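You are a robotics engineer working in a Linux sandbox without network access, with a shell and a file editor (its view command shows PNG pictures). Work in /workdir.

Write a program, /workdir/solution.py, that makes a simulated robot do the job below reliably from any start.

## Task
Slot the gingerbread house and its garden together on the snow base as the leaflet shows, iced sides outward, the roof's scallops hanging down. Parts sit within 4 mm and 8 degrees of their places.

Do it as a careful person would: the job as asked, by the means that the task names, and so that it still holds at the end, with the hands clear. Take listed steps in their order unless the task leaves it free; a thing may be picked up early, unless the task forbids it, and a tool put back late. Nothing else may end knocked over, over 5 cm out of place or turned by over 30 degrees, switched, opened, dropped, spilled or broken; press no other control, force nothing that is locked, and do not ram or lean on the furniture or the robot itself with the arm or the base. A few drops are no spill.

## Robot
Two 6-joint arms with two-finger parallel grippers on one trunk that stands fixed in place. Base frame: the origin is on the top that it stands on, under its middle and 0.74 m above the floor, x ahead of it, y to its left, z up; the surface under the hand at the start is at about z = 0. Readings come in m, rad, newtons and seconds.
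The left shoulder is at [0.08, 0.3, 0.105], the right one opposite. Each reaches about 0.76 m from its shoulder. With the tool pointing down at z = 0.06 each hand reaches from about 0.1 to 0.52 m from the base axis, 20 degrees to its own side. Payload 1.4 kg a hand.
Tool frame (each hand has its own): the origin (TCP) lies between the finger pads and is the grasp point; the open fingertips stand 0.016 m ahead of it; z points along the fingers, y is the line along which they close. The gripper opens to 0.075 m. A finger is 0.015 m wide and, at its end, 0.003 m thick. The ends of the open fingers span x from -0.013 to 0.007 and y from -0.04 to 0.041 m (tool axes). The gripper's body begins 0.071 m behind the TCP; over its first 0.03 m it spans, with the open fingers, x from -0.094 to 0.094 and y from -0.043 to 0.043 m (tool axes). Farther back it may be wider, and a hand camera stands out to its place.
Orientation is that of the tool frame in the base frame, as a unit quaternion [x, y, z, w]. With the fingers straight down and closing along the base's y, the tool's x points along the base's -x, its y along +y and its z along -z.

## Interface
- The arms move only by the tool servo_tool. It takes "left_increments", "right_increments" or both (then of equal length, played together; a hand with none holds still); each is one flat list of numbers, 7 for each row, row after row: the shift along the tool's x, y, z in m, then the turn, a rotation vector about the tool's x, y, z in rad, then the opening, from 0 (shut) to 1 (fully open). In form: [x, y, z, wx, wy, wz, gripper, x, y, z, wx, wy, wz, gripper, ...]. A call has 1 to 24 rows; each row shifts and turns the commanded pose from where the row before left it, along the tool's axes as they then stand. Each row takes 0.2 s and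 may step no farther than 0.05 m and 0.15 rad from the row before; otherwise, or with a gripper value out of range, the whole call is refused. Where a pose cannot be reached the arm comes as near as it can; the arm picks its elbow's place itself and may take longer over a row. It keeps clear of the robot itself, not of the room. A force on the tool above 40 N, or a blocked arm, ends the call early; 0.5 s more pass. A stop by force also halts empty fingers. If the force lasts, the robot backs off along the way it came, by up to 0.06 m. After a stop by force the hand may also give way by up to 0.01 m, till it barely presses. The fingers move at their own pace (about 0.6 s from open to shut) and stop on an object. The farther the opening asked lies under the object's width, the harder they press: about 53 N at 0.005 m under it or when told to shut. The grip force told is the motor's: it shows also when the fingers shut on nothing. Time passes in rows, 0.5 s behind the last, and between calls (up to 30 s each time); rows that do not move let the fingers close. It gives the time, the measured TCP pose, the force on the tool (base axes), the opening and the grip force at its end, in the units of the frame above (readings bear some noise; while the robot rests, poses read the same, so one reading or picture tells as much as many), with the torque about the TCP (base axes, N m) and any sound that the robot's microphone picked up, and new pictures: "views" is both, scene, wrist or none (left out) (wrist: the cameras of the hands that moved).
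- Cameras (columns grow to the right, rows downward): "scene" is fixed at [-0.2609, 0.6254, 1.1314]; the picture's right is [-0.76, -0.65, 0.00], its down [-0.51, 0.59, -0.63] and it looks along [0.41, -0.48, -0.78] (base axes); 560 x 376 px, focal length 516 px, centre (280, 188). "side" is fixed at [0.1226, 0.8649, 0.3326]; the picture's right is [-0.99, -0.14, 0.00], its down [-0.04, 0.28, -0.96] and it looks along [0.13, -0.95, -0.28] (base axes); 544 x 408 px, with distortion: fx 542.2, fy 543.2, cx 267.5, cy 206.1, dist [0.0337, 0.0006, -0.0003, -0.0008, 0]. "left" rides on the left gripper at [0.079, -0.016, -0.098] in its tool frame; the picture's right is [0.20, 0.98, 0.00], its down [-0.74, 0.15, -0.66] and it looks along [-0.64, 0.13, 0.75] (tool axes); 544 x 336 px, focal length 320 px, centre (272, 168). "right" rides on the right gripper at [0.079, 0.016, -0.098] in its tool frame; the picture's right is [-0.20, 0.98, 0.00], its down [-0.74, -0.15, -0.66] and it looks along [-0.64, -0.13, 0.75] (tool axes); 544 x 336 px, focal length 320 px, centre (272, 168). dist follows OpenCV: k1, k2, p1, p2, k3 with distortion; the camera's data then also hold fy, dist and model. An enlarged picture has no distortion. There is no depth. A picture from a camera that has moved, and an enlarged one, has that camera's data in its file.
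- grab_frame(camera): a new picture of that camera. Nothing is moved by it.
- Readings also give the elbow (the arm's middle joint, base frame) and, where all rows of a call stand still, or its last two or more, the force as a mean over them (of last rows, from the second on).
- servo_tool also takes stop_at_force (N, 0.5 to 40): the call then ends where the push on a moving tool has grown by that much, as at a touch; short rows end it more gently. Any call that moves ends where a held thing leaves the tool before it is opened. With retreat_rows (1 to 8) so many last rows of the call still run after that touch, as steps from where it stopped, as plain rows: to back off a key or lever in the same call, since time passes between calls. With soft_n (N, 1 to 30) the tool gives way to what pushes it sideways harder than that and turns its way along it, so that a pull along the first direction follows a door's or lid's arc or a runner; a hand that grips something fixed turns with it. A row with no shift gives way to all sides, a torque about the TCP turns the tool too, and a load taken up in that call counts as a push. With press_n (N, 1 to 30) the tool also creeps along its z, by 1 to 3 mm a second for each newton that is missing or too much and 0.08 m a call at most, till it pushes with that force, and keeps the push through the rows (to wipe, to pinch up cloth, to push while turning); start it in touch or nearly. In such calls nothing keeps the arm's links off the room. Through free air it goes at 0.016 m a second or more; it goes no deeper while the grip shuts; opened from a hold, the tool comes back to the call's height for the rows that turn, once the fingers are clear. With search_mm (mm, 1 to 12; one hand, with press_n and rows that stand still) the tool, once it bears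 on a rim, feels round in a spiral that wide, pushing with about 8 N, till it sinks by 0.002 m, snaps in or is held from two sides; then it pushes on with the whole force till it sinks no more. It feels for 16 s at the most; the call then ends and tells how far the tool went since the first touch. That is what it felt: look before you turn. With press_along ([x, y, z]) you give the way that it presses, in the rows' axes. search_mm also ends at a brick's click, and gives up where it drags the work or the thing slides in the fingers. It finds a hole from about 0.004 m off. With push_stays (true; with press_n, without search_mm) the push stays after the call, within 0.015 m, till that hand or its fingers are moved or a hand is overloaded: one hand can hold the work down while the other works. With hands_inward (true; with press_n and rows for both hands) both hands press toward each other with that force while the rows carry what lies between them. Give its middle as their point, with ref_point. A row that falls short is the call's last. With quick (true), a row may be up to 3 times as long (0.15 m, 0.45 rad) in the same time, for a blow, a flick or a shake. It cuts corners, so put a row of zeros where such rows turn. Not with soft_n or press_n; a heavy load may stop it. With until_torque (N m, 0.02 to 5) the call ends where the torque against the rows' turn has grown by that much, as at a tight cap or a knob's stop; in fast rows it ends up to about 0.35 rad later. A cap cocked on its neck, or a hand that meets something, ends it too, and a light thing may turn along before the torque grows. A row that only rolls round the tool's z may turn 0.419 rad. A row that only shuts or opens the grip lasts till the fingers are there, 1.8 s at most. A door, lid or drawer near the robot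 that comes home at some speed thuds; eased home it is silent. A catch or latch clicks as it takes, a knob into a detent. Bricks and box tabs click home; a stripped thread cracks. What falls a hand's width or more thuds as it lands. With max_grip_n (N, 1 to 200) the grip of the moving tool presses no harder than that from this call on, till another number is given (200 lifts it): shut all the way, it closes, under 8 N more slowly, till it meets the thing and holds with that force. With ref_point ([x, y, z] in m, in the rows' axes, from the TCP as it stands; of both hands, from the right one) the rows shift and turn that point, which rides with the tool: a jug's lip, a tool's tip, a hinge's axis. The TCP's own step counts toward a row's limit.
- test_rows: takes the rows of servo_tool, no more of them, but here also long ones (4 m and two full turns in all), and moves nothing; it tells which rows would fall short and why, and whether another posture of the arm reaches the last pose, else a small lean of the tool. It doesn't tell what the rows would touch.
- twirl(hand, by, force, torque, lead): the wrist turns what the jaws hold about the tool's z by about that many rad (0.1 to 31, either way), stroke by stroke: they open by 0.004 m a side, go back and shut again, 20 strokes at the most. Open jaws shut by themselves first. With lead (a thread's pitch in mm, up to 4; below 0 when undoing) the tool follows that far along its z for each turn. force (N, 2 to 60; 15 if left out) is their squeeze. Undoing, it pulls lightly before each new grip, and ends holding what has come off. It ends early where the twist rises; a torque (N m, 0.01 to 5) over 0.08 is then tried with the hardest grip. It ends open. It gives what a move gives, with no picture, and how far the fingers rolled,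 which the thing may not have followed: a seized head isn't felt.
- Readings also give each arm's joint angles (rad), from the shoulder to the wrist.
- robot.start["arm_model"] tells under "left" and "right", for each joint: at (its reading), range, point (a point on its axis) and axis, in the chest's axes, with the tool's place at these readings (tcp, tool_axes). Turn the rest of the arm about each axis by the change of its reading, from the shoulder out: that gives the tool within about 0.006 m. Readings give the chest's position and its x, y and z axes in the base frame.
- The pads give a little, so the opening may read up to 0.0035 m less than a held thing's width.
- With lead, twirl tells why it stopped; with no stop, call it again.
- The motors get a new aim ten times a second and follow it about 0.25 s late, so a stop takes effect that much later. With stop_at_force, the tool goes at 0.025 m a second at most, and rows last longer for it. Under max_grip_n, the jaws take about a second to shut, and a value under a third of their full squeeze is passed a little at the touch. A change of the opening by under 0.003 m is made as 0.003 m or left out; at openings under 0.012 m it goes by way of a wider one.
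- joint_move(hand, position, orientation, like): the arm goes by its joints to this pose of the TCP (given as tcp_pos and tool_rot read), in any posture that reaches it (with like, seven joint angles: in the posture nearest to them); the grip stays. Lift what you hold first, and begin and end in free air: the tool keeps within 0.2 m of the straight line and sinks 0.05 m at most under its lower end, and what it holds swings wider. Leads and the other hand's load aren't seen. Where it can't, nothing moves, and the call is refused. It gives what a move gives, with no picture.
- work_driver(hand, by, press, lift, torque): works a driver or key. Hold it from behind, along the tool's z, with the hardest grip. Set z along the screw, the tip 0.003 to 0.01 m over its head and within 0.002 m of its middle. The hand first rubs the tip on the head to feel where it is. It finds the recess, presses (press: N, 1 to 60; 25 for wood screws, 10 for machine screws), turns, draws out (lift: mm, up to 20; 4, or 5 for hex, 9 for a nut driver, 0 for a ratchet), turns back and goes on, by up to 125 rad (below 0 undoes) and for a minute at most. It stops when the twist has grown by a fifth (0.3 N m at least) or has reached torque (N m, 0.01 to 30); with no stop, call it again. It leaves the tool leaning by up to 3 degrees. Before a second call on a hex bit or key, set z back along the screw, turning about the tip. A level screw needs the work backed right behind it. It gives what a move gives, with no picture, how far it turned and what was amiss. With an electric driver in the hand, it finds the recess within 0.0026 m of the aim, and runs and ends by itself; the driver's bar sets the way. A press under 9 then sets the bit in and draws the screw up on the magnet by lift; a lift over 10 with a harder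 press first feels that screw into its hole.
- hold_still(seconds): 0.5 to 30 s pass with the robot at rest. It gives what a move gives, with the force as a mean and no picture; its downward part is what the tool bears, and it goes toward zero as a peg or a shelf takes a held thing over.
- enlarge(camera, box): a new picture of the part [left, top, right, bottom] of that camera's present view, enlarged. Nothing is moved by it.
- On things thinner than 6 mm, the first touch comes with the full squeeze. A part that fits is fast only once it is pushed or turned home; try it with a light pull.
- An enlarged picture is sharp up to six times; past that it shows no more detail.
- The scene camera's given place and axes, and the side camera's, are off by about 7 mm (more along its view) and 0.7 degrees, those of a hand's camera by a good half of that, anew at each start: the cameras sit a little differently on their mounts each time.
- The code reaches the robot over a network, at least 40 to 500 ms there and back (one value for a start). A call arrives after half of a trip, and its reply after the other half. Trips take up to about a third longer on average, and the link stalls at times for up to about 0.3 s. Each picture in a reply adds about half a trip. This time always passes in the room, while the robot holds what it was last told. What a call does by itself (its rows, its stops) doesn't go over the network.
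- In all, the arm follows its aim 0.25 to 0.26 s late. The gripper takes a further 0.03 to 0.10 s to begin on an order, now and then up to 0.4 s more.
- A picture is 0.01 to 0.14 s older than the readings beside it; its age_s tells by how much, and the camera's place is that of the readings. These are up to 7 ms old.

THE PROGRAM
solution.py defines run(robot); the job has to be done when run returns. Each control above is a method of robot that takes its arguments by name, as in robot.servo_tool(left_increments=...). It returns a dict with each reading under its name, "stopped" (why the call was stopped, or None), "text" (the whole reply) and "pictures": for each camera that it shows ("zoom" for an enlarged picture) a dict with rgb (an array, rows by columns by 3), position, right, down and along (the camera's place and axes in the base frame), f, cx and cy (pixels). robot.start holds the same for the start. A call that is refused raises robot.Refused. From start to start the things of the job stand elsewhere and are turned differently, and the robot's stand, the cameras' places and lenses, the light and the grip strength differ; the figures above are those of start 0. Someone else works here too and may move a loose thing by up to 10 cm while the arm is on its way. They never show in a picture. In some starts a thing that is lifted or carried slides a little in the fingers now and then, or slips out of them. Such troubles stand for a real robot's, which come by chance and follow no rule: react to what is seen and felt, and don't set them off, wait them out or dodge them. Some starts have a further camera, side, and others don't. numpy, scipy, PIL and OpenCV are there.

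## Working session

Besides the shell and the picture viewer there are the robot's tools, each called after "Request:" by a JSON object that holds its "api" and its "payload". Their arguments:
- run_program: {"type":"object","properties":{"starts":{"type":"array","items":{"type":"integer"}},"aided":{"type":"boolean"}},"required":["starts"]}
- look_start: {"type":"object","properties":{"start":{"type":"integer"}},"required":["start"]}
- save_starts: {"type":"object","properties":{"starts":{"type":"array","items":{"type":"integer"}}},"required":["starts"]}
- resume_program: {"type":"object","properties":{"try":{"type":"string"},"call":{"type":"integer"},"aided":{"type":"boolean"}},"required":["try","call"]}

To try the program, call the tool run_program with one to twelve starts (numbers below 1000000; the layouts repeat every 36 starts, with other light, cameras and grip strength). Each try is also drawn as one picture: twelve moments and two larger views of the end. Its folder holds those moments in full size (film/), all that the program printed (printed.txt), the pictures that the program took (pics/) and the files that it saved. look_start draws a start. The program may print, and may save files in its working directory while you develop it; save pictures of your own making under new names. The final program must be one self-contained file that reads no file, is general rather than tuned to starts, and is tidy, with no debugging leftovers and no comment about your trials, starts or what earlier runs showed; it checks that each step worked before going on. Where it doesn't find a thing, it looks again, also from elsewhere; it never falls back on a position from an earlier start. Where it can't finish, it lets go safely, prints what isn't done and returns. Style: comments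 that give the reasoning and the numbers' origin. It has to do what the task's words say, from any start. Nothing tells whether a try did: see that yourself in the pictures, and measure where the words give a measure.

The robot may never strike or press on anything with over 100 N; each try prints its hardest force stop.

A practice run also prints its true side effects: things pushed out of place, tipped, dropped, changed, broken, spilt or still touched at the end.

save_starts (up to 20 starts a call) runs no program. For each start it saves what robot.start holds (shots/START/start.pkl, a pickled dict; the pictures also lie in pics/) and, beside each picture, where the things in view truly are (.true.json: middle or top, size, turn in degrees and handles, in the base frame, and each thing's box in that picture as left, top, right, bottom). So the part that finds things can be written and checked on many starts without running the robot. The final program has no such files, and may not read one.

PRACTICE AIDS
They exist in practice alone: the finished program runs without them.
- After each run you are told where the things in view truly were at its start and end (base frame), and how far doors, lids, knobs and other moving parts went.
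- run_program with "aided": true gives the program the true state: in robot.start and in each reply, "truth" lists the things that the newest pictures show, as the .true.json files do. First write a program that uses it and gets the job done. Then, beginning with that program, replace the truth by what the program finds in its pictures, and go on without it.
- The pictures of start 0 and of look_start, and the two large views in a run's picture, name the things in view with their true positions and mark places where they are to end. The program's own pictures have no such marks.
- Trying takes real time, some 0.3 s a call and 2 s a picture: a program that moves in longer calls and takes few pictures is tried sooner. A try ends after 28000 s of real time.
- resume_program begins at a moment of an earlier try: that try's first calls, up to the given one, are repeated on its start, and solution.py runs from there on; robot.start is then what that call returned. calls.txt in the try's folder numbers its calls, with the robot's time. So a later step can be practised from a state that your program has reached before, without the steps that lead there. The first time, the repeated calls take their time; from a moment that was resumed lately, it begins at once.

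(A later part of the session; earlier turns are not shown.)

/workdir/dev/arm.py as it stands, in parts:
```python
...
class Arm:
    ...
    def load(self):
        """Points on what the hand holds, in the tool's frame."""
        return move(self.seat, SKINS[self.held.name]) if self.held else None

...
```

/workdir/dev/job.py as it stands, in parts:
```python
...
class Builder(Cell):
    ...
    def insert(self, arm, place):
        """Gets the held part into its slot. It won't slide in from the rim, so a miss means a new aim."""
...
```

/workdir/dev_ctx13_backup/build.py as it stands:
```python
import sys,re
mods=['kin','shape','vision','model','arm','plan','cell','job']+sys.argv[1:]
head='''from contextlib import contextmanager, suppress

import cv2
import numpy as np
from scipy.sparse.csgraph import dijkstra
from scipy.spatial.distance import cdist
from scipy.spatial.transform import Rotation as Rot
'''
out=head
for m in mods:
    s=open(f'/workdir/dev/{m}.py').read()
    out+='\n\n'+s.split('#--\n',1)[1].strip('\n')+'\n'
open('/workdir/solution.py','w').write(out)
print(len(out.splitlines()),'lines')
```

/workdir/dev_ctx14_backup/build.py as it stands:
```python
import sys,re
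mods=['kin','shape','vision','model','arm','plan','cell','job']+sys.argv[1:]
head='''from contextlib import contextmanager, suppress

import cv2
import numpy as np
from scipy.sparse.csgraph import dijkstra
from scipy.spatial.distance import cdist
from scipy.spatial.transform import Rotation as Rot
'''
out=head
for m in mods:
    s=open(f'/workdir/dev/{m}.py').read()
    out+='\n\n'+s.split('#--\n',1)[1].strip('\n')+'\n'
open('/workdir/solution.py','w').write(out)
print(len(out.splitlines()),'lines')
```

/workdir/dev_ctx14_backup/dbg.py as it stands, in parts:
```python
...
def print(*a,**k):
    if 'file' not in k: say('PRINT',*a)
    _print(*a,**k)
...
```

```bash
cd /workdir; for p in "41 40 43" "43 37 40" "43 102 104"; do set -- $p; awk -v a="] fit $2 " -v b="] fit $3 " 'index($0,a){f=1} f{print} index($0,b){exit}' runs/066_start$1/log.txt | grep -v "^      " | sed -E 's/ +/ /g' | cut -c1-150 | head -12; done; python3 - <<'E'
import pickle,sys
sys.path.insert(0,'/workdir/dev')
L=pickle.load(open('/workdir/runs/066_start43/calls.pkl','rb'))
for n,name,k,r in L:
    if n in (628,629): print(n,name,r['text'][:600].replace('\n',' | '))
E
```

```text
[197 454] fit 40 0.2s x1 share 0.76 | right f320 0.78 d[ 0.2 -0.2 1.1 -1.6 -0.4 -1. ]
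[199 456] settle (2) [-0.7 -0.9 -0.5 2.7 -0.9 -3.5] (0.002, 3)
[199 456] > approach (10) right tcp [ 474.8 -233.1 134.6] [-157.4 42.1 -74.3] open 20.8 F0.1 
[201 460] fit 41 0.4s x2W share 0.61 | right f320 0.33 d[ 0.9 0.4 0.5 -0.7 3.9 0.4]
[207 470] settle (6) [ 0.5 -1.3 1.1 2.2 -1.7 -1.4] (0.0012,)
[208 473] > pinch (1) right tcp [ 468.4 -182.1 84.5] [-177. 44.4 -89. ] open 7.0 F5.7 5.70
[208 473] > take (9) right tcp [ 468.4 -182.1 84.5] [-177. 44.4 -89. ] open 7.0 F5.7 
[209 476] > lift (1) right tcp [ 467.9 -181.8 106.3] [-177.2 44.4 -89.2] open 6.8 F6.1 
[214 497] SEATJUMP 42 [ 0.2 -0.1 -3.3 -2.7 -0.4 -1.5] share 0.78
[214 497] fit 42 0.2s x1 share 0.78 | right f320 0.82 d[ 1.3 0.9 2. -2.1 6.1 -2.4] | left f320 0.00 d[ 0. 0. 0. -0. 0. -0.]
[214 497] > look (2) r tips [-2.8 -1.9 20.5 -2.9 -1.9 19.2] rot [-0.8 -0.6 0.1] F5.8 f[1.6 4.5 1.4] 0.78
[214 497] > bring (5) r tips [-2.8 -1.9 20.5 -2.9 -1.9 19.2] rot [-0.8 -0.6 0.1] F5.8 f[1.6 4.5 1.4] 
[169 381] fit 37 0.2s x1 share 0.85 | right f320 0.85 d[-0.3 0.7 0.3 -0.9 0.7 -1.6]
[171 383] settle (2) [-1.4 -0.3 -0.4 0.4 -3.9 -1.6] (0.002, 3)
[171 383] > approach (10) right tcp [ 475.1 -231.4 137.3] [-157. 41.5 -74. ] open 21.1 F0.0 
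[173 388] fit 38 0.4s x2 share 0.38 | right f320 0.32 d[ 3.3 0.4 1.9 -2.8 6.3 2.1]
[175 392] settle (2) [-0.8 -0.1 -0.2 -0.3 -2.3 0.2] (0.0012,)
[176 394] > pinch (1) right tcp [ 471.8 -181.6 92. ] [178.4 44.9 -91.5] open 7.0 F5.1 5.10
[176 394] > take (5) right tcp [ 471.8 -181.6 92. ] [178.4 44.9 -91.5] open 7.0 F5.1 
[177 398] > lift (1) right tcp [ 471.1 -180.5 111.7] [177.5 44.8 -92.1] open 7.0 F3.7 
[183 419] fit 39 0.6s x4 share 0.37 | right f320 0.82 d[ 3.3 1.8 2.6 0.3 10.5 -4. ] | left f320 0.00 d[ 0. 0. 0. -0. -0. -0.]
[183 419] > look (2) r tips [-3.3 3.2 21.9 -3.3 3.2 21.4] rot [-0.3 -0.9 -0. ] F3.4 f[ 0. -1.4 -0.2] 0.37
[185 422] fit 40 0.6s x4 share 0.35 | right f320 0.81 d[ 0. 0.4 0. 1.4 1.5 -1.3] | left f320 0.00 d[ 0. 0. 0. -0. -0. -0.]
[620 1271] fit 102 0.8s x2 share 0.46 | right f320 0.77 d[ 0.1 -0.1 -0. 0.5 0.7 -0.9] | left f988 0.57 d[ 0.1 -0.2 -0. -0.1 -0.1 0.2] | left f320 0.73
[620 1271] > look (3) r tips [-0.2 0.1 -0.1 -0.2 0.1 -0.1] rot [-0. 1.4 -0.4] F4.6 f[-1.7 0.2 2.9] 0.46
[620 1271] > insert (20) r tips [-0.2 0.1 -0.1 -0.2 0.1 -0.1] rot [-0. 1.4 -0.4] F4.6 f[-1.7 0.2 2.9] True
[620 1271] > deliver (39) r tips [-0.2 0.1 -0.1 -0.2 0.1 -0.1] rot [-0. 1.4 -0.4] F4.6 f[-1.7 0.2 2.9] rest
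[622 1288] > next_leg (0) back gumdrop EMPTY right [ 245. -340. 9.] [ 0. 0. 45.] -> back gumdrop [426. 25. 141.3] [0. 0. 0.] grasp [ 0. 9.2 21.2] [-18
[630 1312] fit 103 0.3s x2W share 0.77 | right f320 0.15 d[ 1. 0.6 0.2 -0.7 1.8 -0. ]
[630 1312] ! approach Stopped ['the part has moved'] 
[630 1312] PRINT back gumdrop: the part has moved
[630 1323] > next_leg (0) back gumdrop EMPTY right [ 235.3 -339.1 9. ] [-1.3 0.4 45. ] -> rest [ 245. -340. 9.] [ 0. 0. 45.] grasp [-0. 0. 25.] [180. 
[635 1341] fit 104 0.3s x2 share 0.00 | right f320 0.83 d[-0.5 -0. 0.2 1.5 1. -2. ]
628 servo_tool t: 995.4 | left_tcp_pos: [0.2912, 0.2985, 0.1908] | left_tool_rot: [0.003, 0.964, -0.001, 0.266] | left_wrist_force: [-0.4, 0.1, -0.2] | left_wrist_torque: [0.0, 0.01, 0.02] | left_opening: 0.0745 | left_finger_force: 0.2 | left_joint angles: [0.005, -0.449, 0.0, 1.95, 1.101, 1.569, 0.0] | left_elbow: [-0.0351, 0.3001, 0.3431] | right_tcp_pos: [0.2375, -0.3385, 0.0407] | right_tool_rot: [0.859, -0.351, 0.32, 0.189] | right_wrist_force: [0.4, -1.0, 1.8] | right_wrist_torque: [0.04, 0.09, -0.03] | right_opening: 0.0313 | right_finger_force: 0.1 | right_joint angles: [0.721, -0.447, 0.0, 2.838, 0.819, 2.33, -1.618] | right_elbo
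629 joint_move t: 996.2 | left_tcp_pos: [0.2912, 0.2985, 0.1908] | left_tool_rot: [0.003, 0.964, -0.001, 0.266] | left_wrist_force: [0.2, 0.4, 0.3] | left_wrist_torque: [0.0, 0.01, -0.03] | left_opening: 0.0745 | left_finger_force: 0.1 | left_joint angles: [0.005, -0.449, 0.0, 1.95, 1.101, 1.569, 0.0] | left_elbow: [-0.0351, 0.3001, 0.3431] | right_tcp_pos: [0.2374, -0.3386, 0.0401] | right_tool_rot: [0.86, -0.349, 0.318, 0.191] | right_wrist_force: [1.5, 0.7, -0.2] | right_wrist_torque: [-0.02, -0.02, 0.02] | right_opening: 0.0313 | right_finger_force: 0.0 | right_joint angles: [0.723, -0.438, 0.0, 2.836, 0.819, 2.328, -1.618] | right_elb
```

```bash
cd /workdir/dev; wc -l *.py | head -30; cat /tmp/ed.py; cat build.py; cat cell.py
```

```text
   314 arm.py
    27 build.py
    41 cal.py
     9 calp.py
   325 cell.py
   157 dbg.py
   521 job.py
   116 kin.py
   140 model.py
    20 off.py
   170 plan.py
     8 sh.py
   207 shape.py
    12 t.py
    16 tc.py
    49 v.py
   404 vision.py
     4 x.py
     4 x_full.py
    24 x_grip056.py
    11 x_res.py
  2579 total
def sub(f,a,b):
    f='/workdir/dev/'+f
    s=open(f).read(); assert s.count(a)==1,(f,a,s.count(a)); open(f,'w').write(s.replace(a,b))
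def between(f,a,b,new):
    f='/workdir/dev/'+f
    s=open(f).read(); assert s.count(a)==1,(f,a,s.count(a)); i=s.index(a); j=s.index(b,i) if b else len(s)
    open(f,'w').write(s[:i]+new+s[j:])
import sys,re
mods=['kin','shape','vision','model','arm','plan','cell','job']+sys.argv[1:]
head='''"""Slots the gingerbread house and its garden together on the snow base.

The slots leave under 1 mm of play, while the arms' readings are off by several mm and degrees. So all that counts is
measured in pictures: a model of the kit is fitted to their edges, which tells where the hand, the part in it and the
slot truly are. One hand carries a part while the other hand's camera watches it from the side.

For each place of the leaflet, in its order, the program plans a grasp (standing the part down to grip it anew if no
grasp suits both ends), checks that the part is still there, grips it gently, aims, lowers it in short stages and looks
at where it has come to rest. A part that is gone is searched for, and a step that fails is planned again another way.
At the end it looks over the whole work, mends what it can and prints what is not done.
"""
from contextlib import contextmanager, suppress

import cv2
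import numpy as np
from scipy.sparse.csgraph import dijkstra
from scipy.spatial.distance import cdist
from scipy.spatial.transform import Rotation as Rot
'''
out=head
for m in mods:
    s=open(f'/workdir/dev/{m}.py').read()
    out+='\n\n'+s.split('#--\n',1)[1].strip('\n')+'\n'
open('/workdir/solution.py','w').write(out)
print(len(out.splitlines()),'lines')
from plan import *
from contextlib import contextmanager, suppress
#--
# ---------------------------------------------------------------------------------------------------------------
# The work cell: where everything is, how that is seen, and how the arms get about.
# Spreads are in m along x, y, z and in rad about them.
# ---------------------------------------------------------------------------------------------------------------
FIXED_CAMERA_DOUBT = [0.006, 0.006, 0.012, 0.01, 0.01, 0.01]  # the data sheet's 7 mm and 0.7 degrees
HAND_CAMERA_DOUBT = [0.003, 0.003, 0.007, 0.005, 0.005, 0.005]
STAND_DOUBT = [0.012, 0.012, 0.0005, 0.0005, 0.0005, 0.035]  # what the grid in Cell.locate leaves open
STANDING = [0.001, 0.002, 0.0003, 0.005, 0.03, 0.012]  # the play of a part in a rack
LYING = [0.003, 0.003, 0.00015, 0.01, 0.01, 0.1]  # a loose part on the ground
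PARKED = np.array([(swing, -0.45, elbow, 1.1, np.pi / 2, 0) for swing in (0, -0.3, -0.6) for elbow in (1.95, 1.45)])
OUTLOOKS = np.array([(x, y, 0.03) for x in (0.22, 0.33, 0.45) for y in (-0.37, -0.2, 0.025, 0.22, 0.39)])
# A loose part that hasn't been found yet may lie anywhere in this layer.
BLANKET = Thing('blanket', Shape().box(50, 600, -520, 560, 0, 35, 'unknown').done())


class Cell:
    def __init__(self, robot):
        self.robot = robot
        self.arms = {hand: Arm(robot, hand) for hand in SIDE}
        self.arms['left'].partner, self.arms['right'].partner = self.arms['right'], self.arms['left']
        self.kit = [Thing(kind, SHAPES[kind]) for kind in ('base', 'board')]
        self.parts = [Thing(kind, SHAPES[kind], T) for kind, T in RACKED]
        self.stand, self.room = Thing('stand', POLE, rough=True), Thing('room', ROOM)
        self.snapshots = []

    def scenery(self):
        """All that a camera may see, with the arms and what they hold where they are now."""
        things = self.kit + self.parts + [self.stand]
        for arm in self.arms.values():
            arm.body.T, arm.body.shape = arm.tool(), gripper_shape(arm.opening)
            frames = arm.frames(arm.q)
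            things += [arm.body] + [Thing(arm.hand, shape, frames[k], rough=True) for k, shape in LINK_SHAPES.items()]
            if arm.held:
                arm.held.T = arm.body.T @ arm.seat
        return things

    def hiders(self):
        """A copy of the robot as it stands now, for what it hides in a picture."""
        return [Thing(thing.name, thing.shape, thing.T, rough=True) for thing in self.scenery() if thing.rough]

    def fixtures(self, arm, spared):
        """All that can't get out of an arm's way, the other arm's foot included, but for one part."""
        foot = Thing('arm', Balls(*(values[:4] for values in arm.partner.balls(PARKED[1], 0))))
        return self.kit + [part for part in self.parts if part is not spared] + [self.stand, self.room, foot]

    def obstacles(self, arm):
        self.scenery()
        other = arm.partner
        bulks = other.balls(other.q, other.opening), (other.tool()[None, :3, 3], np.array([SHY]))
        return self.fixtures(arm, arm.held) + [Thing('arm', Balls(*bulk)) for bulk in bulks]

    def locate(self, pictures):
        """Finds the robot's place in the kit's frame with the fixed cameras: the model's colours are tried at a grid
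        of places and turns, and the best of them are refined by their edges."""
        pictures = {name: pictures[name] for name in ('scene', 'side') if name in pictures}
        x, y, yaw = (a.ravel() for a in np.meshgrid(*[np.arange(-0.2, 0.201, 0.0125)] * 2, np.radians(np.arange(-20, 21, 4))))
        middle = np.array([0.35, 0.025, 0])
        places = shift(middle + np.c_[x, y, 0 * x]) @ turn(2, yaw) @ shift(-middle)
        view = View(pictures['scene'], Thing('camera', None, camera_pose(pictures['scene'])))
        caster = Caster(view, self.kit + self.parts)
        pixels = np.stack(np.meshgrid(*(np.arange(-20.0, n + 20, 3) for n in view.size)), -1).reshape(-1, 2)
        faces, depth = caster.cast(pixels)
        chosen = np.random.default_rng(0).permutation(np.nonzero(faces >= 0)[0])[:600]
        points = view.T[:3, 3] + view.rays(pixels[chosen]) * depth[chosen, None]
        model = Probes.emphasise(caster.colours[faces[chosen]])
        model -= model.mean(0)
        scores = []
        for chunk in np.array_split(places, 12):
            seen = Probes.emphasise(view.sample(view.project(move(chunk, points))[0], 2.0))
            seen -= seen.mean(1, keepdims=True)
            scores.append((seen * model).sum((1, 2)) / np.sqrt((seen ** 2).sum((1, 2)) + 1))
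        scores, results = np.concatenate(scores), []
        for _ in range(4):
            best = scores.argmax()
            scores[np.hypot(x - x[best], y - y[best]) < 0.03] = -np.inf
            self.stand_at(inv(places[best]))
            cameras = {name: Thing(name, None, self.stand.T @ camera_pose(picture)) for name, picture in pictures.items()}
            ties = [Tie(self.stand, None, self.stand.T, STAND_DOUBT, self.stand.T @ shift(middle))]
            ties += [Tie(cameras[name], self.stand, camera_pose(pictures[name]), FIXED_CAMERA_DOUBT) for name in pictures]
            things = self.scenery()
            fit = Fit([(View(picture, cameras[name]), things) for name, picture in pictures.items()], ties).run()
            results.append((fit.support(), self.stand.T))
            if results[-1][0] > 0.5:
                break
        support, T = max(results, key=lambda result: result[0])
        self.stand_at(T)
        return support

    def stand_at(self, T):
        self.stand.T = T
        for arm in self.arms.values():
            arm.stand = T

    def picture(self, hand, points=None):
        """A hand camera's picture, enlarged to hold just these points, but to no less than the model's 0.33 mm a pixel."""
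        arm = self.arms[hand]
        whole = View(arm.lens, arm.body, arm.eye)
        if points is not None:
            px, depth = whole.project(points)
            size = whole.size * min(1, max(*((np.ptp(px, axis=0) + 24) / whole.size), 0.00033 * whole.f / depth.mean()))
            corner = np.clip((px.min(0) + px.max(0) - size) / 2, 0, whole.size - size)
            if size[0] < 0.85 * whole.size[0]:
                box = [int(v) for v in (*corner, *(corner + size))]
                return View(self.robot.enlarge(camera=hand, box=box)['pictures']['zoom'], arm.body, arm.eye)
        return View(self.robot.grab_frame(camera=hand)['pictures'][hand], arm.body, arm.eye)

    def fit(self, views, focus=None, ties=(), touching=None, upsets=()):
        """Fits the tools and the things with ties to the views, and tells how well the part in `focus` shows. An arm
        that is `touching` something bends, so nothing is learnt about it then."""
        things = self.scenery()
        scenes = [(view, things) for view in views]
        arms = [arm for arm in self.arms.values() if any(view.mount is arm.body for view in views)]
        ties = [*ties, *(Tie(arm.body, None, arm.body.T, arm.doubt()[0] + (arm is touching) * 16 * arm.SCATTER)
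                         for arm in arms)]
        fit, share = fit_part(scenes, focus, ties, upsets) if focus else (Fit(scenes, ties).run(), 0)
        for arm in arms:
            if arm is not touching and any(view.mount is arm.body and fit.support(view=view) > SEEN for view in views):
                arm.learn(arm.body.T, fit.spread(arm.body))
            if arm.held and share > 0.4:
                arm.seat = inv(arm.body.T) @ arm.held.T
        if focus and share < 0.35 and not focus.base:
            focus.thing.T = focus.T
        return share

    @staticmethod
    def resting(part):
        """The tie of a part that waits to be taken."""
        if part.name not in SWEETS and part.T[2, 2] > 0.95:
            return Tie(part, None, part.T, STANDING)
        # Nothing in a picture tells how a round thing is turned, so that is not left to chance.
        spread = LYING[:5] + [0.002] if part.name == 'gumdrop' and part.T[2, 2] > 0.95 else LYING
        return Tie(part, None, part.T, spread, inv(part.T) @ shift(move(part.T, part.shape.middle)))

    def find_eye(self, arm, pictures):
        """Finds how the hand camera sits on its mount from the outline of the open fingers."""
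        camera = Thing('camera', None, camera_mount(arm.hand))
        fingers = [Thing('finger', shape, shift(0, side * arm.opening / 2, 0)) for side, shape in FINGERS.items()]
        Fit([(View(picture, camera), fingers) for picture in pictures], [Tie(camera, None, camera.T, HAND_CAMERA_DOUBT)]).run()
        arm.eye = camera.T

    def travel(self, arm, goal, margin=0.012):
        """Takes the arm to these joint angles on a free way. It slows at corners, which it would cut otherwise."""
        way = route(arm, goal, self.obstacles(arm), arm.load(), margin) if slack(goal) > 0 else None
        if way is None:
            raise NoWay('no free way')
        path = []
        for a, b in zip(way, way[1:]):
            share = np.linspace(0, np.pi, int(span(a, b) / 0.02) + 4)[1:]
            path.append(a + np.outer((1 - np.cos(share)) / 2, b - a))
        arm.follow(np.vstack(path))
        arm.relax()

    def needs(self, arm, poses):
        """The room that an arm is going to take at these poses of its tool."""
        return [Thing('arm', Balls(*arm.balls(q, arm.opening))) for q in map(arm.joints, poses) if slack(q) > 0]

    def park(self, arm, blockers=()):
        """Draws the arm in, and swings it out or up where the other arm needs the room. Its fingers open, out of the view."""
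        gap = clearance(arm, PARKED, 0.075, self.obstacles(arm) + list(blockers), most=0.05)
        home = PARKED[gap.round(3).argmax()]
        if span(arm.q, home) > 0.03:
            self.travel(arm, home, 0.02)
        if arm.grip < 1:
            arm.open_to(0.075)

    def make_room(self, arm, blockers=()):
        """Parks the other arm. If this one bars its way, it is parked first."""
        try:
            self.park(arm.partner, blockers)
        except Stopped:
            self.park(arm)
            self.park(arm.partner, blockers)

    def vantages(self, arm, points, facings, blockers=(), distance=(0.2, 0.6)):
        """Joint angles from which the hand camera sees the points, the best first. `facings`: good sides to see them from."""
        count, target = 20000, points.mean(0)
        facings = facings / np.linalg.norm(facings, axis=1)[:, None]
        toward = RANDOM.standard_normal((count, 3)) * 0.6 + RANDOM.choice(facings, count)
        toward /= np.linalg.norm(toward, axis=1)[:, None]
        far = RANDOM.uniform(*distance, count)
        right = np.cross(toward, RANDOM.standard_normal((count, 3)))
        right /= np.linalg.norm(right, axis=1)[:, None]
        cameras = shift(target + toward * far[:, None])
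        cameras[:, :3, :3] = np.stack([right, np.cross(right, toward), -toward], -1)
        # The fingers fill the picture's lower half, so the target goes into the upper one.
        q = arm.joints(cameras @ turn(1, RANDOM.uniform(-0.15, 0.15, count)) @ turn(0, -0.18) @ inv(arm.eye))
        # Gingerbread shows well against the table, and badly against the brown walls beyond it.
        behind = target - toward * target[2] / np.maximum(toward[:, 2:], 0.01)
        dim = (np.abs(behind[:, :2] - (0.335, 0.02)) > (0.365, 0.5)).any(1)
        cost = 3 * (1 - (toward @ facings.T).max(1)) + 3 * far + 0.7 * span(q, arm.q) + dim
        order = np.argsort(cost)
        order = order[((slack(q) > 0.12) & (toward[:, 2] > 0.1))[order]][:1200]
        order = order[clearance(arm, q[order], arm.opening, self.obstacles(arm) + [*blockers, BLANKET], most=0.03) > 0.025]
        # Of those that look from about the same side, the best one stays.
        order = order[np.sort(np.unique(np.rint(4 * toward[order]), axis=0, return_index=True)[1])]
        screens = [thing for thing in self.scenery() if thing.name != arm.hand and thing is not arm.partner.held]
        for k in order:
            view = View(arm.lens, Thing('camera', None, cameras[k]))
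            px, depth = view.project(points)
            cost[k] += 4 * np.mean(Caster(view, screens).cast(px)[1] < depth - 0.004)
        return q[order[np.argsort(cost[order])]]

    def watch(self, arm, *args, **options):
        """Takes the hand camera to a vantage, if there is one that it can get to."""
        q = self.vantages(arm, *args, **options)
        for _ in range(3):
            if len(q):
                with suppress(Stopped):
                    return self.travel(arm, q[0], 0.02)
                q = q[span(q, q[0]) > 0.25]

    def wake(self):
        """Finds the kit, lifts the hands clear and learns how their cameras sit."""
        if self.locate(self.robot.start['pictures']) < 0.4:
            raise Stopped('the kit is not in sight')
        for hand, arm in self.arms.items():
            pictures = [self.robot.start['pictures'][hand]]
            raised = inverse_kinematics(hand, shift(0, 0, 0.028) @ arm.measured)
            # The wrist can't point straight down much higher than this, so the hand tips outward as it rises on.
            tipped = inverse_kinematics(hand, shift(-0.02, 0, 0.1) @ about(arm.measured[:3, 3], turn(1, -0.45)) @ arm.measured)
            for q in (raised, tipped):
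                arm.follow(np.linspace(arm.q, q, 8)[1:])
                pictures.append(self.robot.grab_frame(camera=hand)['pictures'][hand])
            self.find_eye(arm, pictures)
            self.fit([View(pictures[-1], arm.body, arm.eye)])

    def survey(self):
        """Each hand looks over its own side and the snow base from several sides, which also teaches its arm's errors."""
        for arm in self.arms.values():
            s = SIDE[arm.hand]
            for y, facing in ((0.25 * s, (-0.6, 0, 1)), (0.2 * s, (0, 0.7 * s, 1)), (HOUSE_Y / 1000, (0, s, 0.9)),
                              (HOUSE_Y / 1000, (-0.7, 0.3 * s, 1)), (0.25 * s, (0.2, -0.4 * s, 1))):
                self.snapshot(arm, move(shift(0.35, y, 0.03), [(-0.05, 0, 0), (0.05, 0, 0)]), [facing], (0.27, 0.4))
            self.park(arm)

    def snapshot(self, arm, points, facings, distance):
        """Takes a picture from a vantage and keeps it, with the robot as it stands in it."""
        self.watch(arm, points, np.array(facings), distance=distance)
        view = self.picture(arm.hand)
        self.fit([view])
        robot = self.hiders()
        self.snapshots.append((view.fix(), robot))
        return view

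    def onlooker(self, point):
        """The arm on this point's side, with the other one out of its way."""
        arm = self.arms['left' if point[1] > HOUSE_Y / 1000 else 'right']
        self.make_room(arm)
        return arm

    def study(self, kind, T):
        """Takes two close snapshots of where a part should be, the second across the first."""
        points = move(T, SKINS[kind][::len(SKINS[kind]) // 8 + 1])
        arm = self.onlooker(points.mean(0))
        around = [(np.cos(a), np.sin(a), 1) for a in np.arange(8) * np.pi / 4]
        x, y, _ = self.snapshot(arm, points, around, (0.2, 0.35)).T[:3, 3] - points.mean(0)
        self.snapshot(arm, points, [(y, -x, np.hypot(x, y)), (-y, x, np.hypot(x, y))], (0.2, 0.35))

    def glances(self, part, snapshots):
        """Snapshots, beside what would be in them without this part."""
        others = [self.room] + self.kit + [other for other in self.parts if other is not part]
        return [Glance(view, others + robot) for view, robot in snapshots]

    def likeness(self, part, snapshots):
        """How far the colours bear out that the part is where it is thought to be: from -1 (gone) to 1."""
        return vote(self.glances(part, snapshots), part.shape.spots(80), part.T)

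    def polish(self, focus, snapshots, upsets=()):
        """Fits a part's edges in snapshots, and tells how well it shows."""
        part = focus.thing
        things = self.kit + [other for other in self.parts if other is not part] + [part]
        share = fit_part([(view, things + robot) for view, robot in snapshots], focus, upsets=upsets)[1]
        if share < 0.35:
            part.T = focus.T
        return share

    def spot(self, part, likely, allowed):
        """The pose that the snapshots' colours favour most for a part, and its vote. Besides the `likely` poses it is
        tried all over the table, standing and lying, and then ever closer to the three best spots.
        `allowed` tells for points of the table whether the part's middle may be there."""
        glances, shape = self.glances(part, self.snapshots), part.shape
        attitudes = turn(1, np.array([0, 0.5, -0.5]) * np.pi) @ shift(-shape.middle)

        def tried(draws, attitude, count):
            spots = shape.spots(count)
            poses = grounded(shift(draws * (1, 1, 0)) @ turn(2, draws[:, 2]) @ attitudes[attitude], spots[0])
            return poses, vote(glances, spots, poses) - ~allowed(draws[:, :2])
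        points = GRID[::3, ::3].reshape(-1, 2)
        scores = tried(np.c_[points, RANDOM.uniform(-np.pi, np.pi, len(points))], RANDOM.integers(0, 3, len(points)), 30)[1]
        found = list(zip(vote(glances, shape.spots(80), likely) + 0.05 - ~allowed(move(likely, shape.middle)[:, :2]), likely))
        for _ in range(3):
            best, attitude = np.r_[points[scores.argmax()], 0], RANDOM.integers(0, 3, 3000)
            scores[np.linalg.norm(points - best[:2], axis=1) < 0.03] = -2
            reach = np.array([0.4 * np.ptp(shape.corners)] * 2 + [np.pi])
            for narrowing in (1, 0.25, 0.08):
                draws = best + narrowing * reach * RANDOM.uniform(-1, 1, (len(attitude), 3))
                poses, votes = tried(draws, attitude, 80)
                best, attitude = draws[votes.argmax()], np.full(400, attitude[votes.argmax()])
            found.append((votes.max(), poses[votes.argmax()]))
        return max(found, key=lambda entry: entry[0])

    def find(self, part, likely):
        """Looks for a part from more and more outlooks, the nearest first. Whatever has its colours is studied closely,
        and is believed only if it has its edges too: the board's rim or a shadow may get a good vote."""
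        last = part.T
        outlooks = sorted(OUTLOOKS, key=lambda point: np.linalg.norm(point - last[:3, 3]))
        ruled_out = np.zeros((0, 2))
        if not self.snapshots:
            self.study(part.name, last)
        while outlooks and len(ruled_out) < 6:
            score, T = self.spot(part, likely, lambda points: (cdist(points, ruled_out) > 0.015).all(1))
            if score > 0.25:
                middle = move(T, part.shape.middle)[None, :2]
                self.study(part.name, T)
                score, part.T = self.spot(part, likely, lambda points: cdist(points, middle)[:, 0] < 0.03)
                if score > 0.15 and self.polish(self.resting(part), self.snapshots[-2:]) > SEEN:
                    return True
                part.T, ruled_out = last, np.vstack([ruled_out, middle])
            else:
                point = outlooks.pop(0)
                self.snapshot(self.onlooker(point), point[None], [(0, 0, 1)], (0.25, 0.4))
        return False
```

```bash
cd /workdir/dev; sed -n 1,280p job.py
```

```text
from cell import *
#--
# ---------------------------------------------------------------------------------------------------------------
# The job: the leaflet's places, and how a part is taken, carried, slotted in and checked.
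# ---------------------------------------------------------------------------------------------------------------
# The points of each kind of part (mm) that have to find their way into a slot, or over a peg.
TIPS = {kind: np.array([(0, -u, 0), (0, u, 0)]) / 1000 for kind, u in
        dict(wall=70, roof=52, door=45, window=45, tree=14, man=14, fence=30, chimney=12, stick=0, gumdrop=0).items()}
TIPS['ridge'] = np.array([(-0.052, 0, 0), (0.052, 0, 0)])
SUNK = dict(stick=15, ridge=0, gumdrop=0, chimney=0)  # how deep (mm) a part sits in its rack; the plates by 9 mm
MESH = 0.03  # the height over its place at which a gable's slots reach the foot of the walls' slots
GRASPS = {kind: Grasps(kind) for kind in SKINS}
REGRIP = 1.5  # the cost of one more pick and place, on the scale of grasp_costs
CLEARINGS = [(245, -340), (310, -340), (280, -200), (420, 390)]  # bare spots on the mat (mm)
SEATED = [0.002, 0.002, 0.002, 0.03, 0.08, 0.03]  # the spread of a part that has just been let go
NUDGED = [0.0008, 0.0008, 0.0003, 0.005, 0.015, 0.01]  # and how far it may have been pushed since it was inspected
# How a small part may sit askew in its place: a sweet caught on the rim, a stick jammed in its hole.
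ASKEW = {kind: np.array([about((0, 0, pivot), screw((0, 0, 0.003, tilt * np.cos(a), tilt * np.sin(a), 0)))
                         for a in np.arange(first, 6, np.pi / 2)])
         for kind, pivot, tilt, first in (('gumdrop', 0.01, 0.75, 0), ('chimney', 0.018, 0.75, 0),
                                          ('stick', 0, 0.3, np.pi / 4))}


class Lost(Exception):
    """A part (the argument) is not where it was thought to be."""


class Place:
    """Where a part is to go. `entry`: the height above it (mm) at which the part has to find its slot.
    `anchors`: points in the part's frame (mm) and the places of the parts that take them. `over`: places that it shuts in."""

    def __init__(self, name, kind, T, entry, anchors=(), over=()):
        self.name, self.kind, self.T, self.anchors = name, kind, T, anchors
        self.entry, self.rise = entry / 1000, entry / 1000 + 0.014
        # From this height on the part is let go. In a plain slot a plate falls home by itself, where a push might snap it.
        self.near = 0.0055 if entry and not anchors and kind != 'stick' else 0.004
        self.carriers = list(dict.fromkeys(place for _, place in anchors))
        self.needs = self.carriers + list(over)
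        self.part = self.seen = None
        self.failed = []  # the legs that were meant to fill it

    def ties(self):
        return [Tie(place.part, None, place.seen, NUDGED) for place in self.carriers]

    def goal(self):
        """The place, shifted and turned about the upright to where the parts that carry it truly stand."""
        if not self.anchors or not all(place.part for place in self.carriers):
            return self.T
        drawn = move(self.T, np.array([point for point, place in self.anchors]) / 1000)
        true = np.array([move(place.part.T @ inv(place.T), p) for p, (_, place) in zip(drawn, self.anchors)])
        a, b = ((p - p.mean(0)) @ (1, 1j, 0) for p in (drawn, true))
        return shift(true.mean(0)) @ turn(2, np.angle(np.vdot(a, b))) @ shift(-drawn.mean(0)) @ self.T

    def holds(self, part, T=None):
        """Whether the part sits at its goal (or at T) as closely as the task asks: tips and middle within 4 mm, not tilted."""
        T, points = self.goal() if T is None else T, np.vstack([TIPS[self.kind], part.shape.middle])
        miss = np.linalg.norm(move(part.T @ GRASPS[self.kind].symmetries, points) - move(T, points), axis=2)
        return miss.max(1).min() < 0.004 and part.T[:3, 2] @ T[:3, 2] > np.cos(np.radians(7))


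def leaflet():
    """The places, in the leaflet's order."""
    walls = [Place(f'{name} wall', 'wall', at(HOUSE_X, HOUSE_Y + 45 * s, SLOT_Z, -90 * s), 10) for name, s in SIDE.items()]
    gables = [Place(f'{kind} gable', kind, at(HOUSE_X + 52 * s, HOUSE_Y, SNOW_Z, 90 + 90 * s), 60,
                    [((0, -45 * s, 35), walls[0]), ((0, 45 * s, 35), walls[1])]) for kind, s in (('window', 1), ('door', -1))]
    slope = shift(-LUG / 1000, 0, (SLOPE - LUG) / 1000) @ turn(1, np.pi / 4) @ shift(-0.0035, 0, 0)
    roofs = [Place(f'{name} roof', 'roof', at(HOUSE_X, HOUSE_Y, SNOW_Z, -90 * s) @ slope, 0,
                   [((0, 52 * s, 0), gables[0]), ((0, -52 * s, 0), gables[1])]) for name, s in SIDE.items()]
    top = SNOW_Z + SHOULDER
    ridge = Place('ridge', 'ridge', at(HOUSE_X, HOUSE_Y, top), 11.7,
                  [((52, 0, 10), gables[0]), ((-52, 0, 10), gables[1])], roofs)
    sweets = [Place(name, name.split()[-1], at(HOUSE_X + x, HOUSE_Y, top + 8), 6, [((d, 0, 0), ridge) for d in (-9, 9)])
              for name, x in (('back gumdrop', 31), ('front gumdrop', -31), ('chimney', 0))]
    garden = [Place(name, name.split()[-1], at(x, HOUSE_Y + y, SLOT_Z), 10)
              for name, x, y in (('left stick', 302, 26), ('right stick', 302, -26), ('tree', 288, 72), ('man', 288, -72),
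                                 ('left fence', 238, 60), ('right fence', 238, -60))]
    return walls + gables + roofs + [ridge] + sweets + garden


class Leg:
    """One pick and place. The part is held by its grasp c; `symmetry` tells which way round at either end."""

    def __init__(self, arm, part, origin, place, c, symmetry):
        grasps = GRASPS[part.name]
        self.arm, self.part, self.origin, self.place = arm, part, origin, place
        self.grasp, self.end = grasps.poses[symmetry[0], c], place.goal() @ grasps.poses[symmetry[1], c]
        self.width, self.opening, self.back = grasps.width[c], grasps.opening[c], grasps.back[c]
        self.blame = 1  # what a failure of this leg adds to the cost of doing the same again

    def likeness(self, tools):
        """How alike poses of this arm's tool are to the leg's ends: 1 at either, 0.15 from about 35 degrees or 0.17 m off."""
        off = [np.linalg.norm((tools - T) * (1, 1, 1, 5), axis=(-2, -1)) for T in (self.origin.T @ self.grasp, self.end)]
        return np.maximum(1 - np.min(off, 0), 0.15)


class Builder(Cell):
    def __init__(self, robot):
        super().__init__(robot)
        self.places = leaflet()
        self.lost = [self.unseen(kind) for kind in SWEETS]

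    @staticmethod
    def unseen(kind):
        """A part that is yet to be found. The search for it begins in front of the right arm."""
        return Thing(kind, SHAPES[kind], at(330, -300, 0))

    def seek(self, part):
        """Finds a part anew. Its last place counts as taken till the search is over."""
        likely = [part.T] + [place.T for place in (*self.places, *self.rests(part)) if place.kind == part.name]
        found = self.find(part, np.array(likely))
        self.parts = [other for other in self.parts if other is not part] + [part] * found

    def rests(self, part):
        """Free places where a part can be stood down to be gripped anew."""
        kind = part.name
        if kind in SWEETS:
            poses = [at(x, y, MAT_Z, yaw) for x, y in CLEARINGS for yaw in (0, 45)]
            if part.T[2, 2] < 0.5:  # one that lies may have to be turned round first
                poses += [at(x, y, MAT_Z + 1000 * part.shape.high[0], yaw) @ turn(1, np.pi / 2) @ shift(-part.shape.middle)
                          for x, y in CLEARINGS[:3] for yaw in range(0, 360, 90)]
        elif kind == 'ridge':  # across two of the long racks
            poses = [at(x, y, 21, yaw) for x, y in ((275, 230), (427, 230), (437, -190)) for yaw in (-25, 0, 25)]
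        elif kind == 'stick':
            poses = [T for name, T in RACKED if name == kind]
        else:
            half = min(part.shape.high[1] * 1000, 75)
            poses = [at(x, y, RACK_Z, yaw) for x, y, _, slot in RACKS if slot > half for yaw in (0, 180)]
        others = [other for other in self.parts if other is not part]
        return [Place('rest', kind, T, SUNK.get(kind, 9))
                for T in poses if gaps(move(T, SKINS[kind]), np.zeros(1), others) > 0.002]

    def plan(self, part, place, rests=(), strict=True):
        """The cost of the best way to get a part to its place by way of any rests, and that way's first leg.
        Whatever is like a leg that has failed costs more."""
        grasps, arms = GRASPS[part.name], list(self.arms.values())
        entry = place.entry * 1000 if self.is_near(part, place) else SUNK.get(part.name, 9)
        stops = [Place('origin', part.name, part.T, entry), place, *rests]

        def cost(arm, stop):
            tools = stop.goal() @ grasps.poses
            return (grasp_costs(arm, tools, grasps.back, grasps.opening, stop, self.fixtures(arm, part), strict)
                    + sum(leg.blame * leg.likeness(tools) for leg in place.failed if leg.arm is arm))
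        costs = np.array([[cost(arm, stop) for arm in arms] for stop in stops])
        legs = costs.min(2)[:, None] + costs.min(2) + grasps.cost + REGRIP
        total, following = dijkstra(legs.min((2, 3)), indices=1, return_predecessors=True)
        if np.isinf(total[0]):
            return np.inf, None
        stop = following[0]
        a, c = np.unravel_index(legs[0, stop].argmin(), legs.shape[2:])
        return total[0], Leg(arms[a], part, stops[0], stops[stop], c, costs[[0, stop], a, :, c].argmin(1))

    @staticmethod
    def is_near(part, place):
        return np.linalg.norm((part.T - place.T)[:3, 3] * (1, 1, 0.3)) < 0.025

    def spares(self, place):
        """The parts that could fill a place. One that sits badly in it comes before all others."""
        placed = [other.part for other in self.places]
        parts = [part for part in self.parts if part.name == place.kind and part not in placed]
        return [part for part in parts if self.is_near(part, place)] or parts

    def next_leg(self, place):
        """The next pick and place toward filling this place, or None if there is no part or no way."""
        while self.lost:
            self.seek(self.lost[0])
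            del self.lost[0]
        if not self.spares(place):
            self.snapshots = []
            self.seek(self.unseen(place.kind))
        ways = [self.plan(part, place) for part in self.spares(place)]
        # A regrip is thought about only if the straight way costs more than the regrip alone would, and a tight way last.
        for strict, bearable in ((True, 2 * REGRIP + 1), (False, 1000)):
            if all(cost > bearable for cost, _ in ways):
                ways = [self.plan(part, place, self.rests(part), strict) for part in self.spares(place)]
        return min(ways, key=lambda way: way[0])[1] if ways else None

    def aim(self, leg):
        """The tool's pose for the grasp. There is known to be room for it only near where it was planned."""
        T = leg.part.T @ leg.grasp
        off = twist(inv(leg.origin.T @ leg.grasp) @ T)
        if np.linalg.norm(off[:3]) + 0.06 * np.linalg.norm(off[3:]) > 0.009:
            raise Stopped('the part has moved')
        return T

    def approach(self, leg):
        """Brings the open hand in front of the part, and makes sure that the part is still there."""
        arm, part = leg.arm, leg.part
        ends = [part.T @ leg.grasp, leg.end]
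        self.make_room(arm, self.needs(arm, ends + [arm.withdrawn(T, leg.back) for T in ends]))
        arm.open_to(leg.opening)
        self.travel(arm, arm.joints(arm.withdrawn(ends[0], leg.back)))
        view = self.picture(arm.hand)
        # A plate that is seen edge-on shows little of itself, so only a vote against it counts.
        least = 0.1 if part.name in SWEETS else -0.05
        if self.fit([view], self.resting(part)) < SEEN and self.likeness(part, [(view, self.hiders())]) < least:
            raise Lost(part)
        arm.settle(arm.withdrawn(self.aim(leg), leg.back), np.zeros(3), 0.002, 3)

    @staticmethod
    def close(leg):
        """Closes the fingers with 3 to 7 N, as gingerbread may snap from about 9 N on. Tells whether the part is in them."""
        arm, kind = leg.arm, leg.part.name
        if kind == 'stick':
            arm.clamp(7)
            return abs(arm.opening - leg.width) < 0.003
        # Squeezes are in mm. A pinch varies by some tenths, so the same one gets a few tries before a harder one.
        # A gumdrop tapers, so it is felt for in steps. It is light, and needs less force.
        if kind == 'gumdrop':
            squeezes, least = (1.1, 1.5, 2, 2, 2.5, 3), 1.8
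        elif leg.width < 0.0075:
            squeezes, least = (0.5, 0.5, 0.5, 0.5, 0.8, 0.8), 3.5
        else:
            squeezes, least = (1, 1, 1, 1.4, 1.4), 2.8
        for squeeze in squeezes:
            if arm.pinch(leg.width, squeeze / 1000) > least:
                return True
            arm.open_to(leg.opening)
        return False

    def take(self, leg):
        """Slides the open fingers round the part and grips it."""
        arm, part = leg.arm, leg.part
        arm.slide(self.aim(leg))
        if np.linalg.norm((arm.tool() - self.aim(leg))[:3, 3]) > 0.007:
            leg.blame = 3
            raise Stopped('the hand is held up')
        self.fit([self.picture(arm.hand)], self.resting(part))
        arm.settle(self.aim(leg), np.zeros(3), 0.0012)
        if not self.close(leg):
            raise Lost(part)
        # The pads centre the part and turn it flat between them.
        off = twist(inv(arm.tool()) @ part.T @ leg.grasp) * (1, 0, 1, 0, 1, 0)
        arm.held, arm.seat = part, screw(off) @ inv(leg.grasp)

    @contextmanager
    def holding(self, leg):
        """Grips a part. Whatever happens then, the hand ends open and drawn back."""
        arm, self.snapshots = leg.arm, []
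        self.approach(leg)
        try:
            self.take(leg)
            yield
        finally:
            self.scenery()
            arm.held = None
            arm.open_to(leg.opening)
            with suppress(NoWay):
                arm.slide(arm.withdrawn(arm.tool(), leg.back))

    def lift(self, leg):
        """Draws the held part out of its slot. One that leans there comes out along its own height, and a loose one
        is drawn away from whatever it lies beside."""
        arm, part = leg.arm, leg.part
        up = part.T[:3, 2] if part.T[2, 2] > 0.97 else np.array([0, 0, 1])
        if part.name in SWEETS and not leg.origin.entry:
            ups = up + 0.3 * np.array([(0, 0, 0), (1, 0, 0), (-1, 0, 0), (0, 1, 0), (0, -1, 0)])
            halfway = arm.joints(shift(0.007 * ups) @ arm.tool())
            up = ups[np.nan_to_num(clearance(arm, halfway, arm.opening, self.obstacles(arm), arm.load(), 0.003)).argmax()]
        clear = shift(leg.origin.rise * up) @ arm.tool()
        for _ in range(3):
            with suppress(Stopped):
                arm.slide(clear)
                if arm.holds():
                    return
            if not arm.holds():
                break
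        arm.held = None
        raise Lost(part)

    def pictures(self, arm, points):
        """The working hand's view, and the other's: whole, to tell where it is, and enlarged."""
        views = [self.picture(arm.hand), self.picture(arm.partner.hand, points)]
        return views + [self.picture(arm.partner.hand)] if views[1].f > 1.1 * arm.partner.lens['f'] else views

    def look(self, arm, place, slip=0.001, touching=False):
        """Sees how the held part sits in the fingers, where it may slide by about `slip` and swivel, and how it stands to
        its place. That takes both hands' cameras, as one alone can't tell a slide along its line of sight."""
        self.scenery()
        part = arm.held
        views = self.pictures(arm, np.vstack([move(T, SKINS[part.name]) for T in (part.T, place.goal())]))
```

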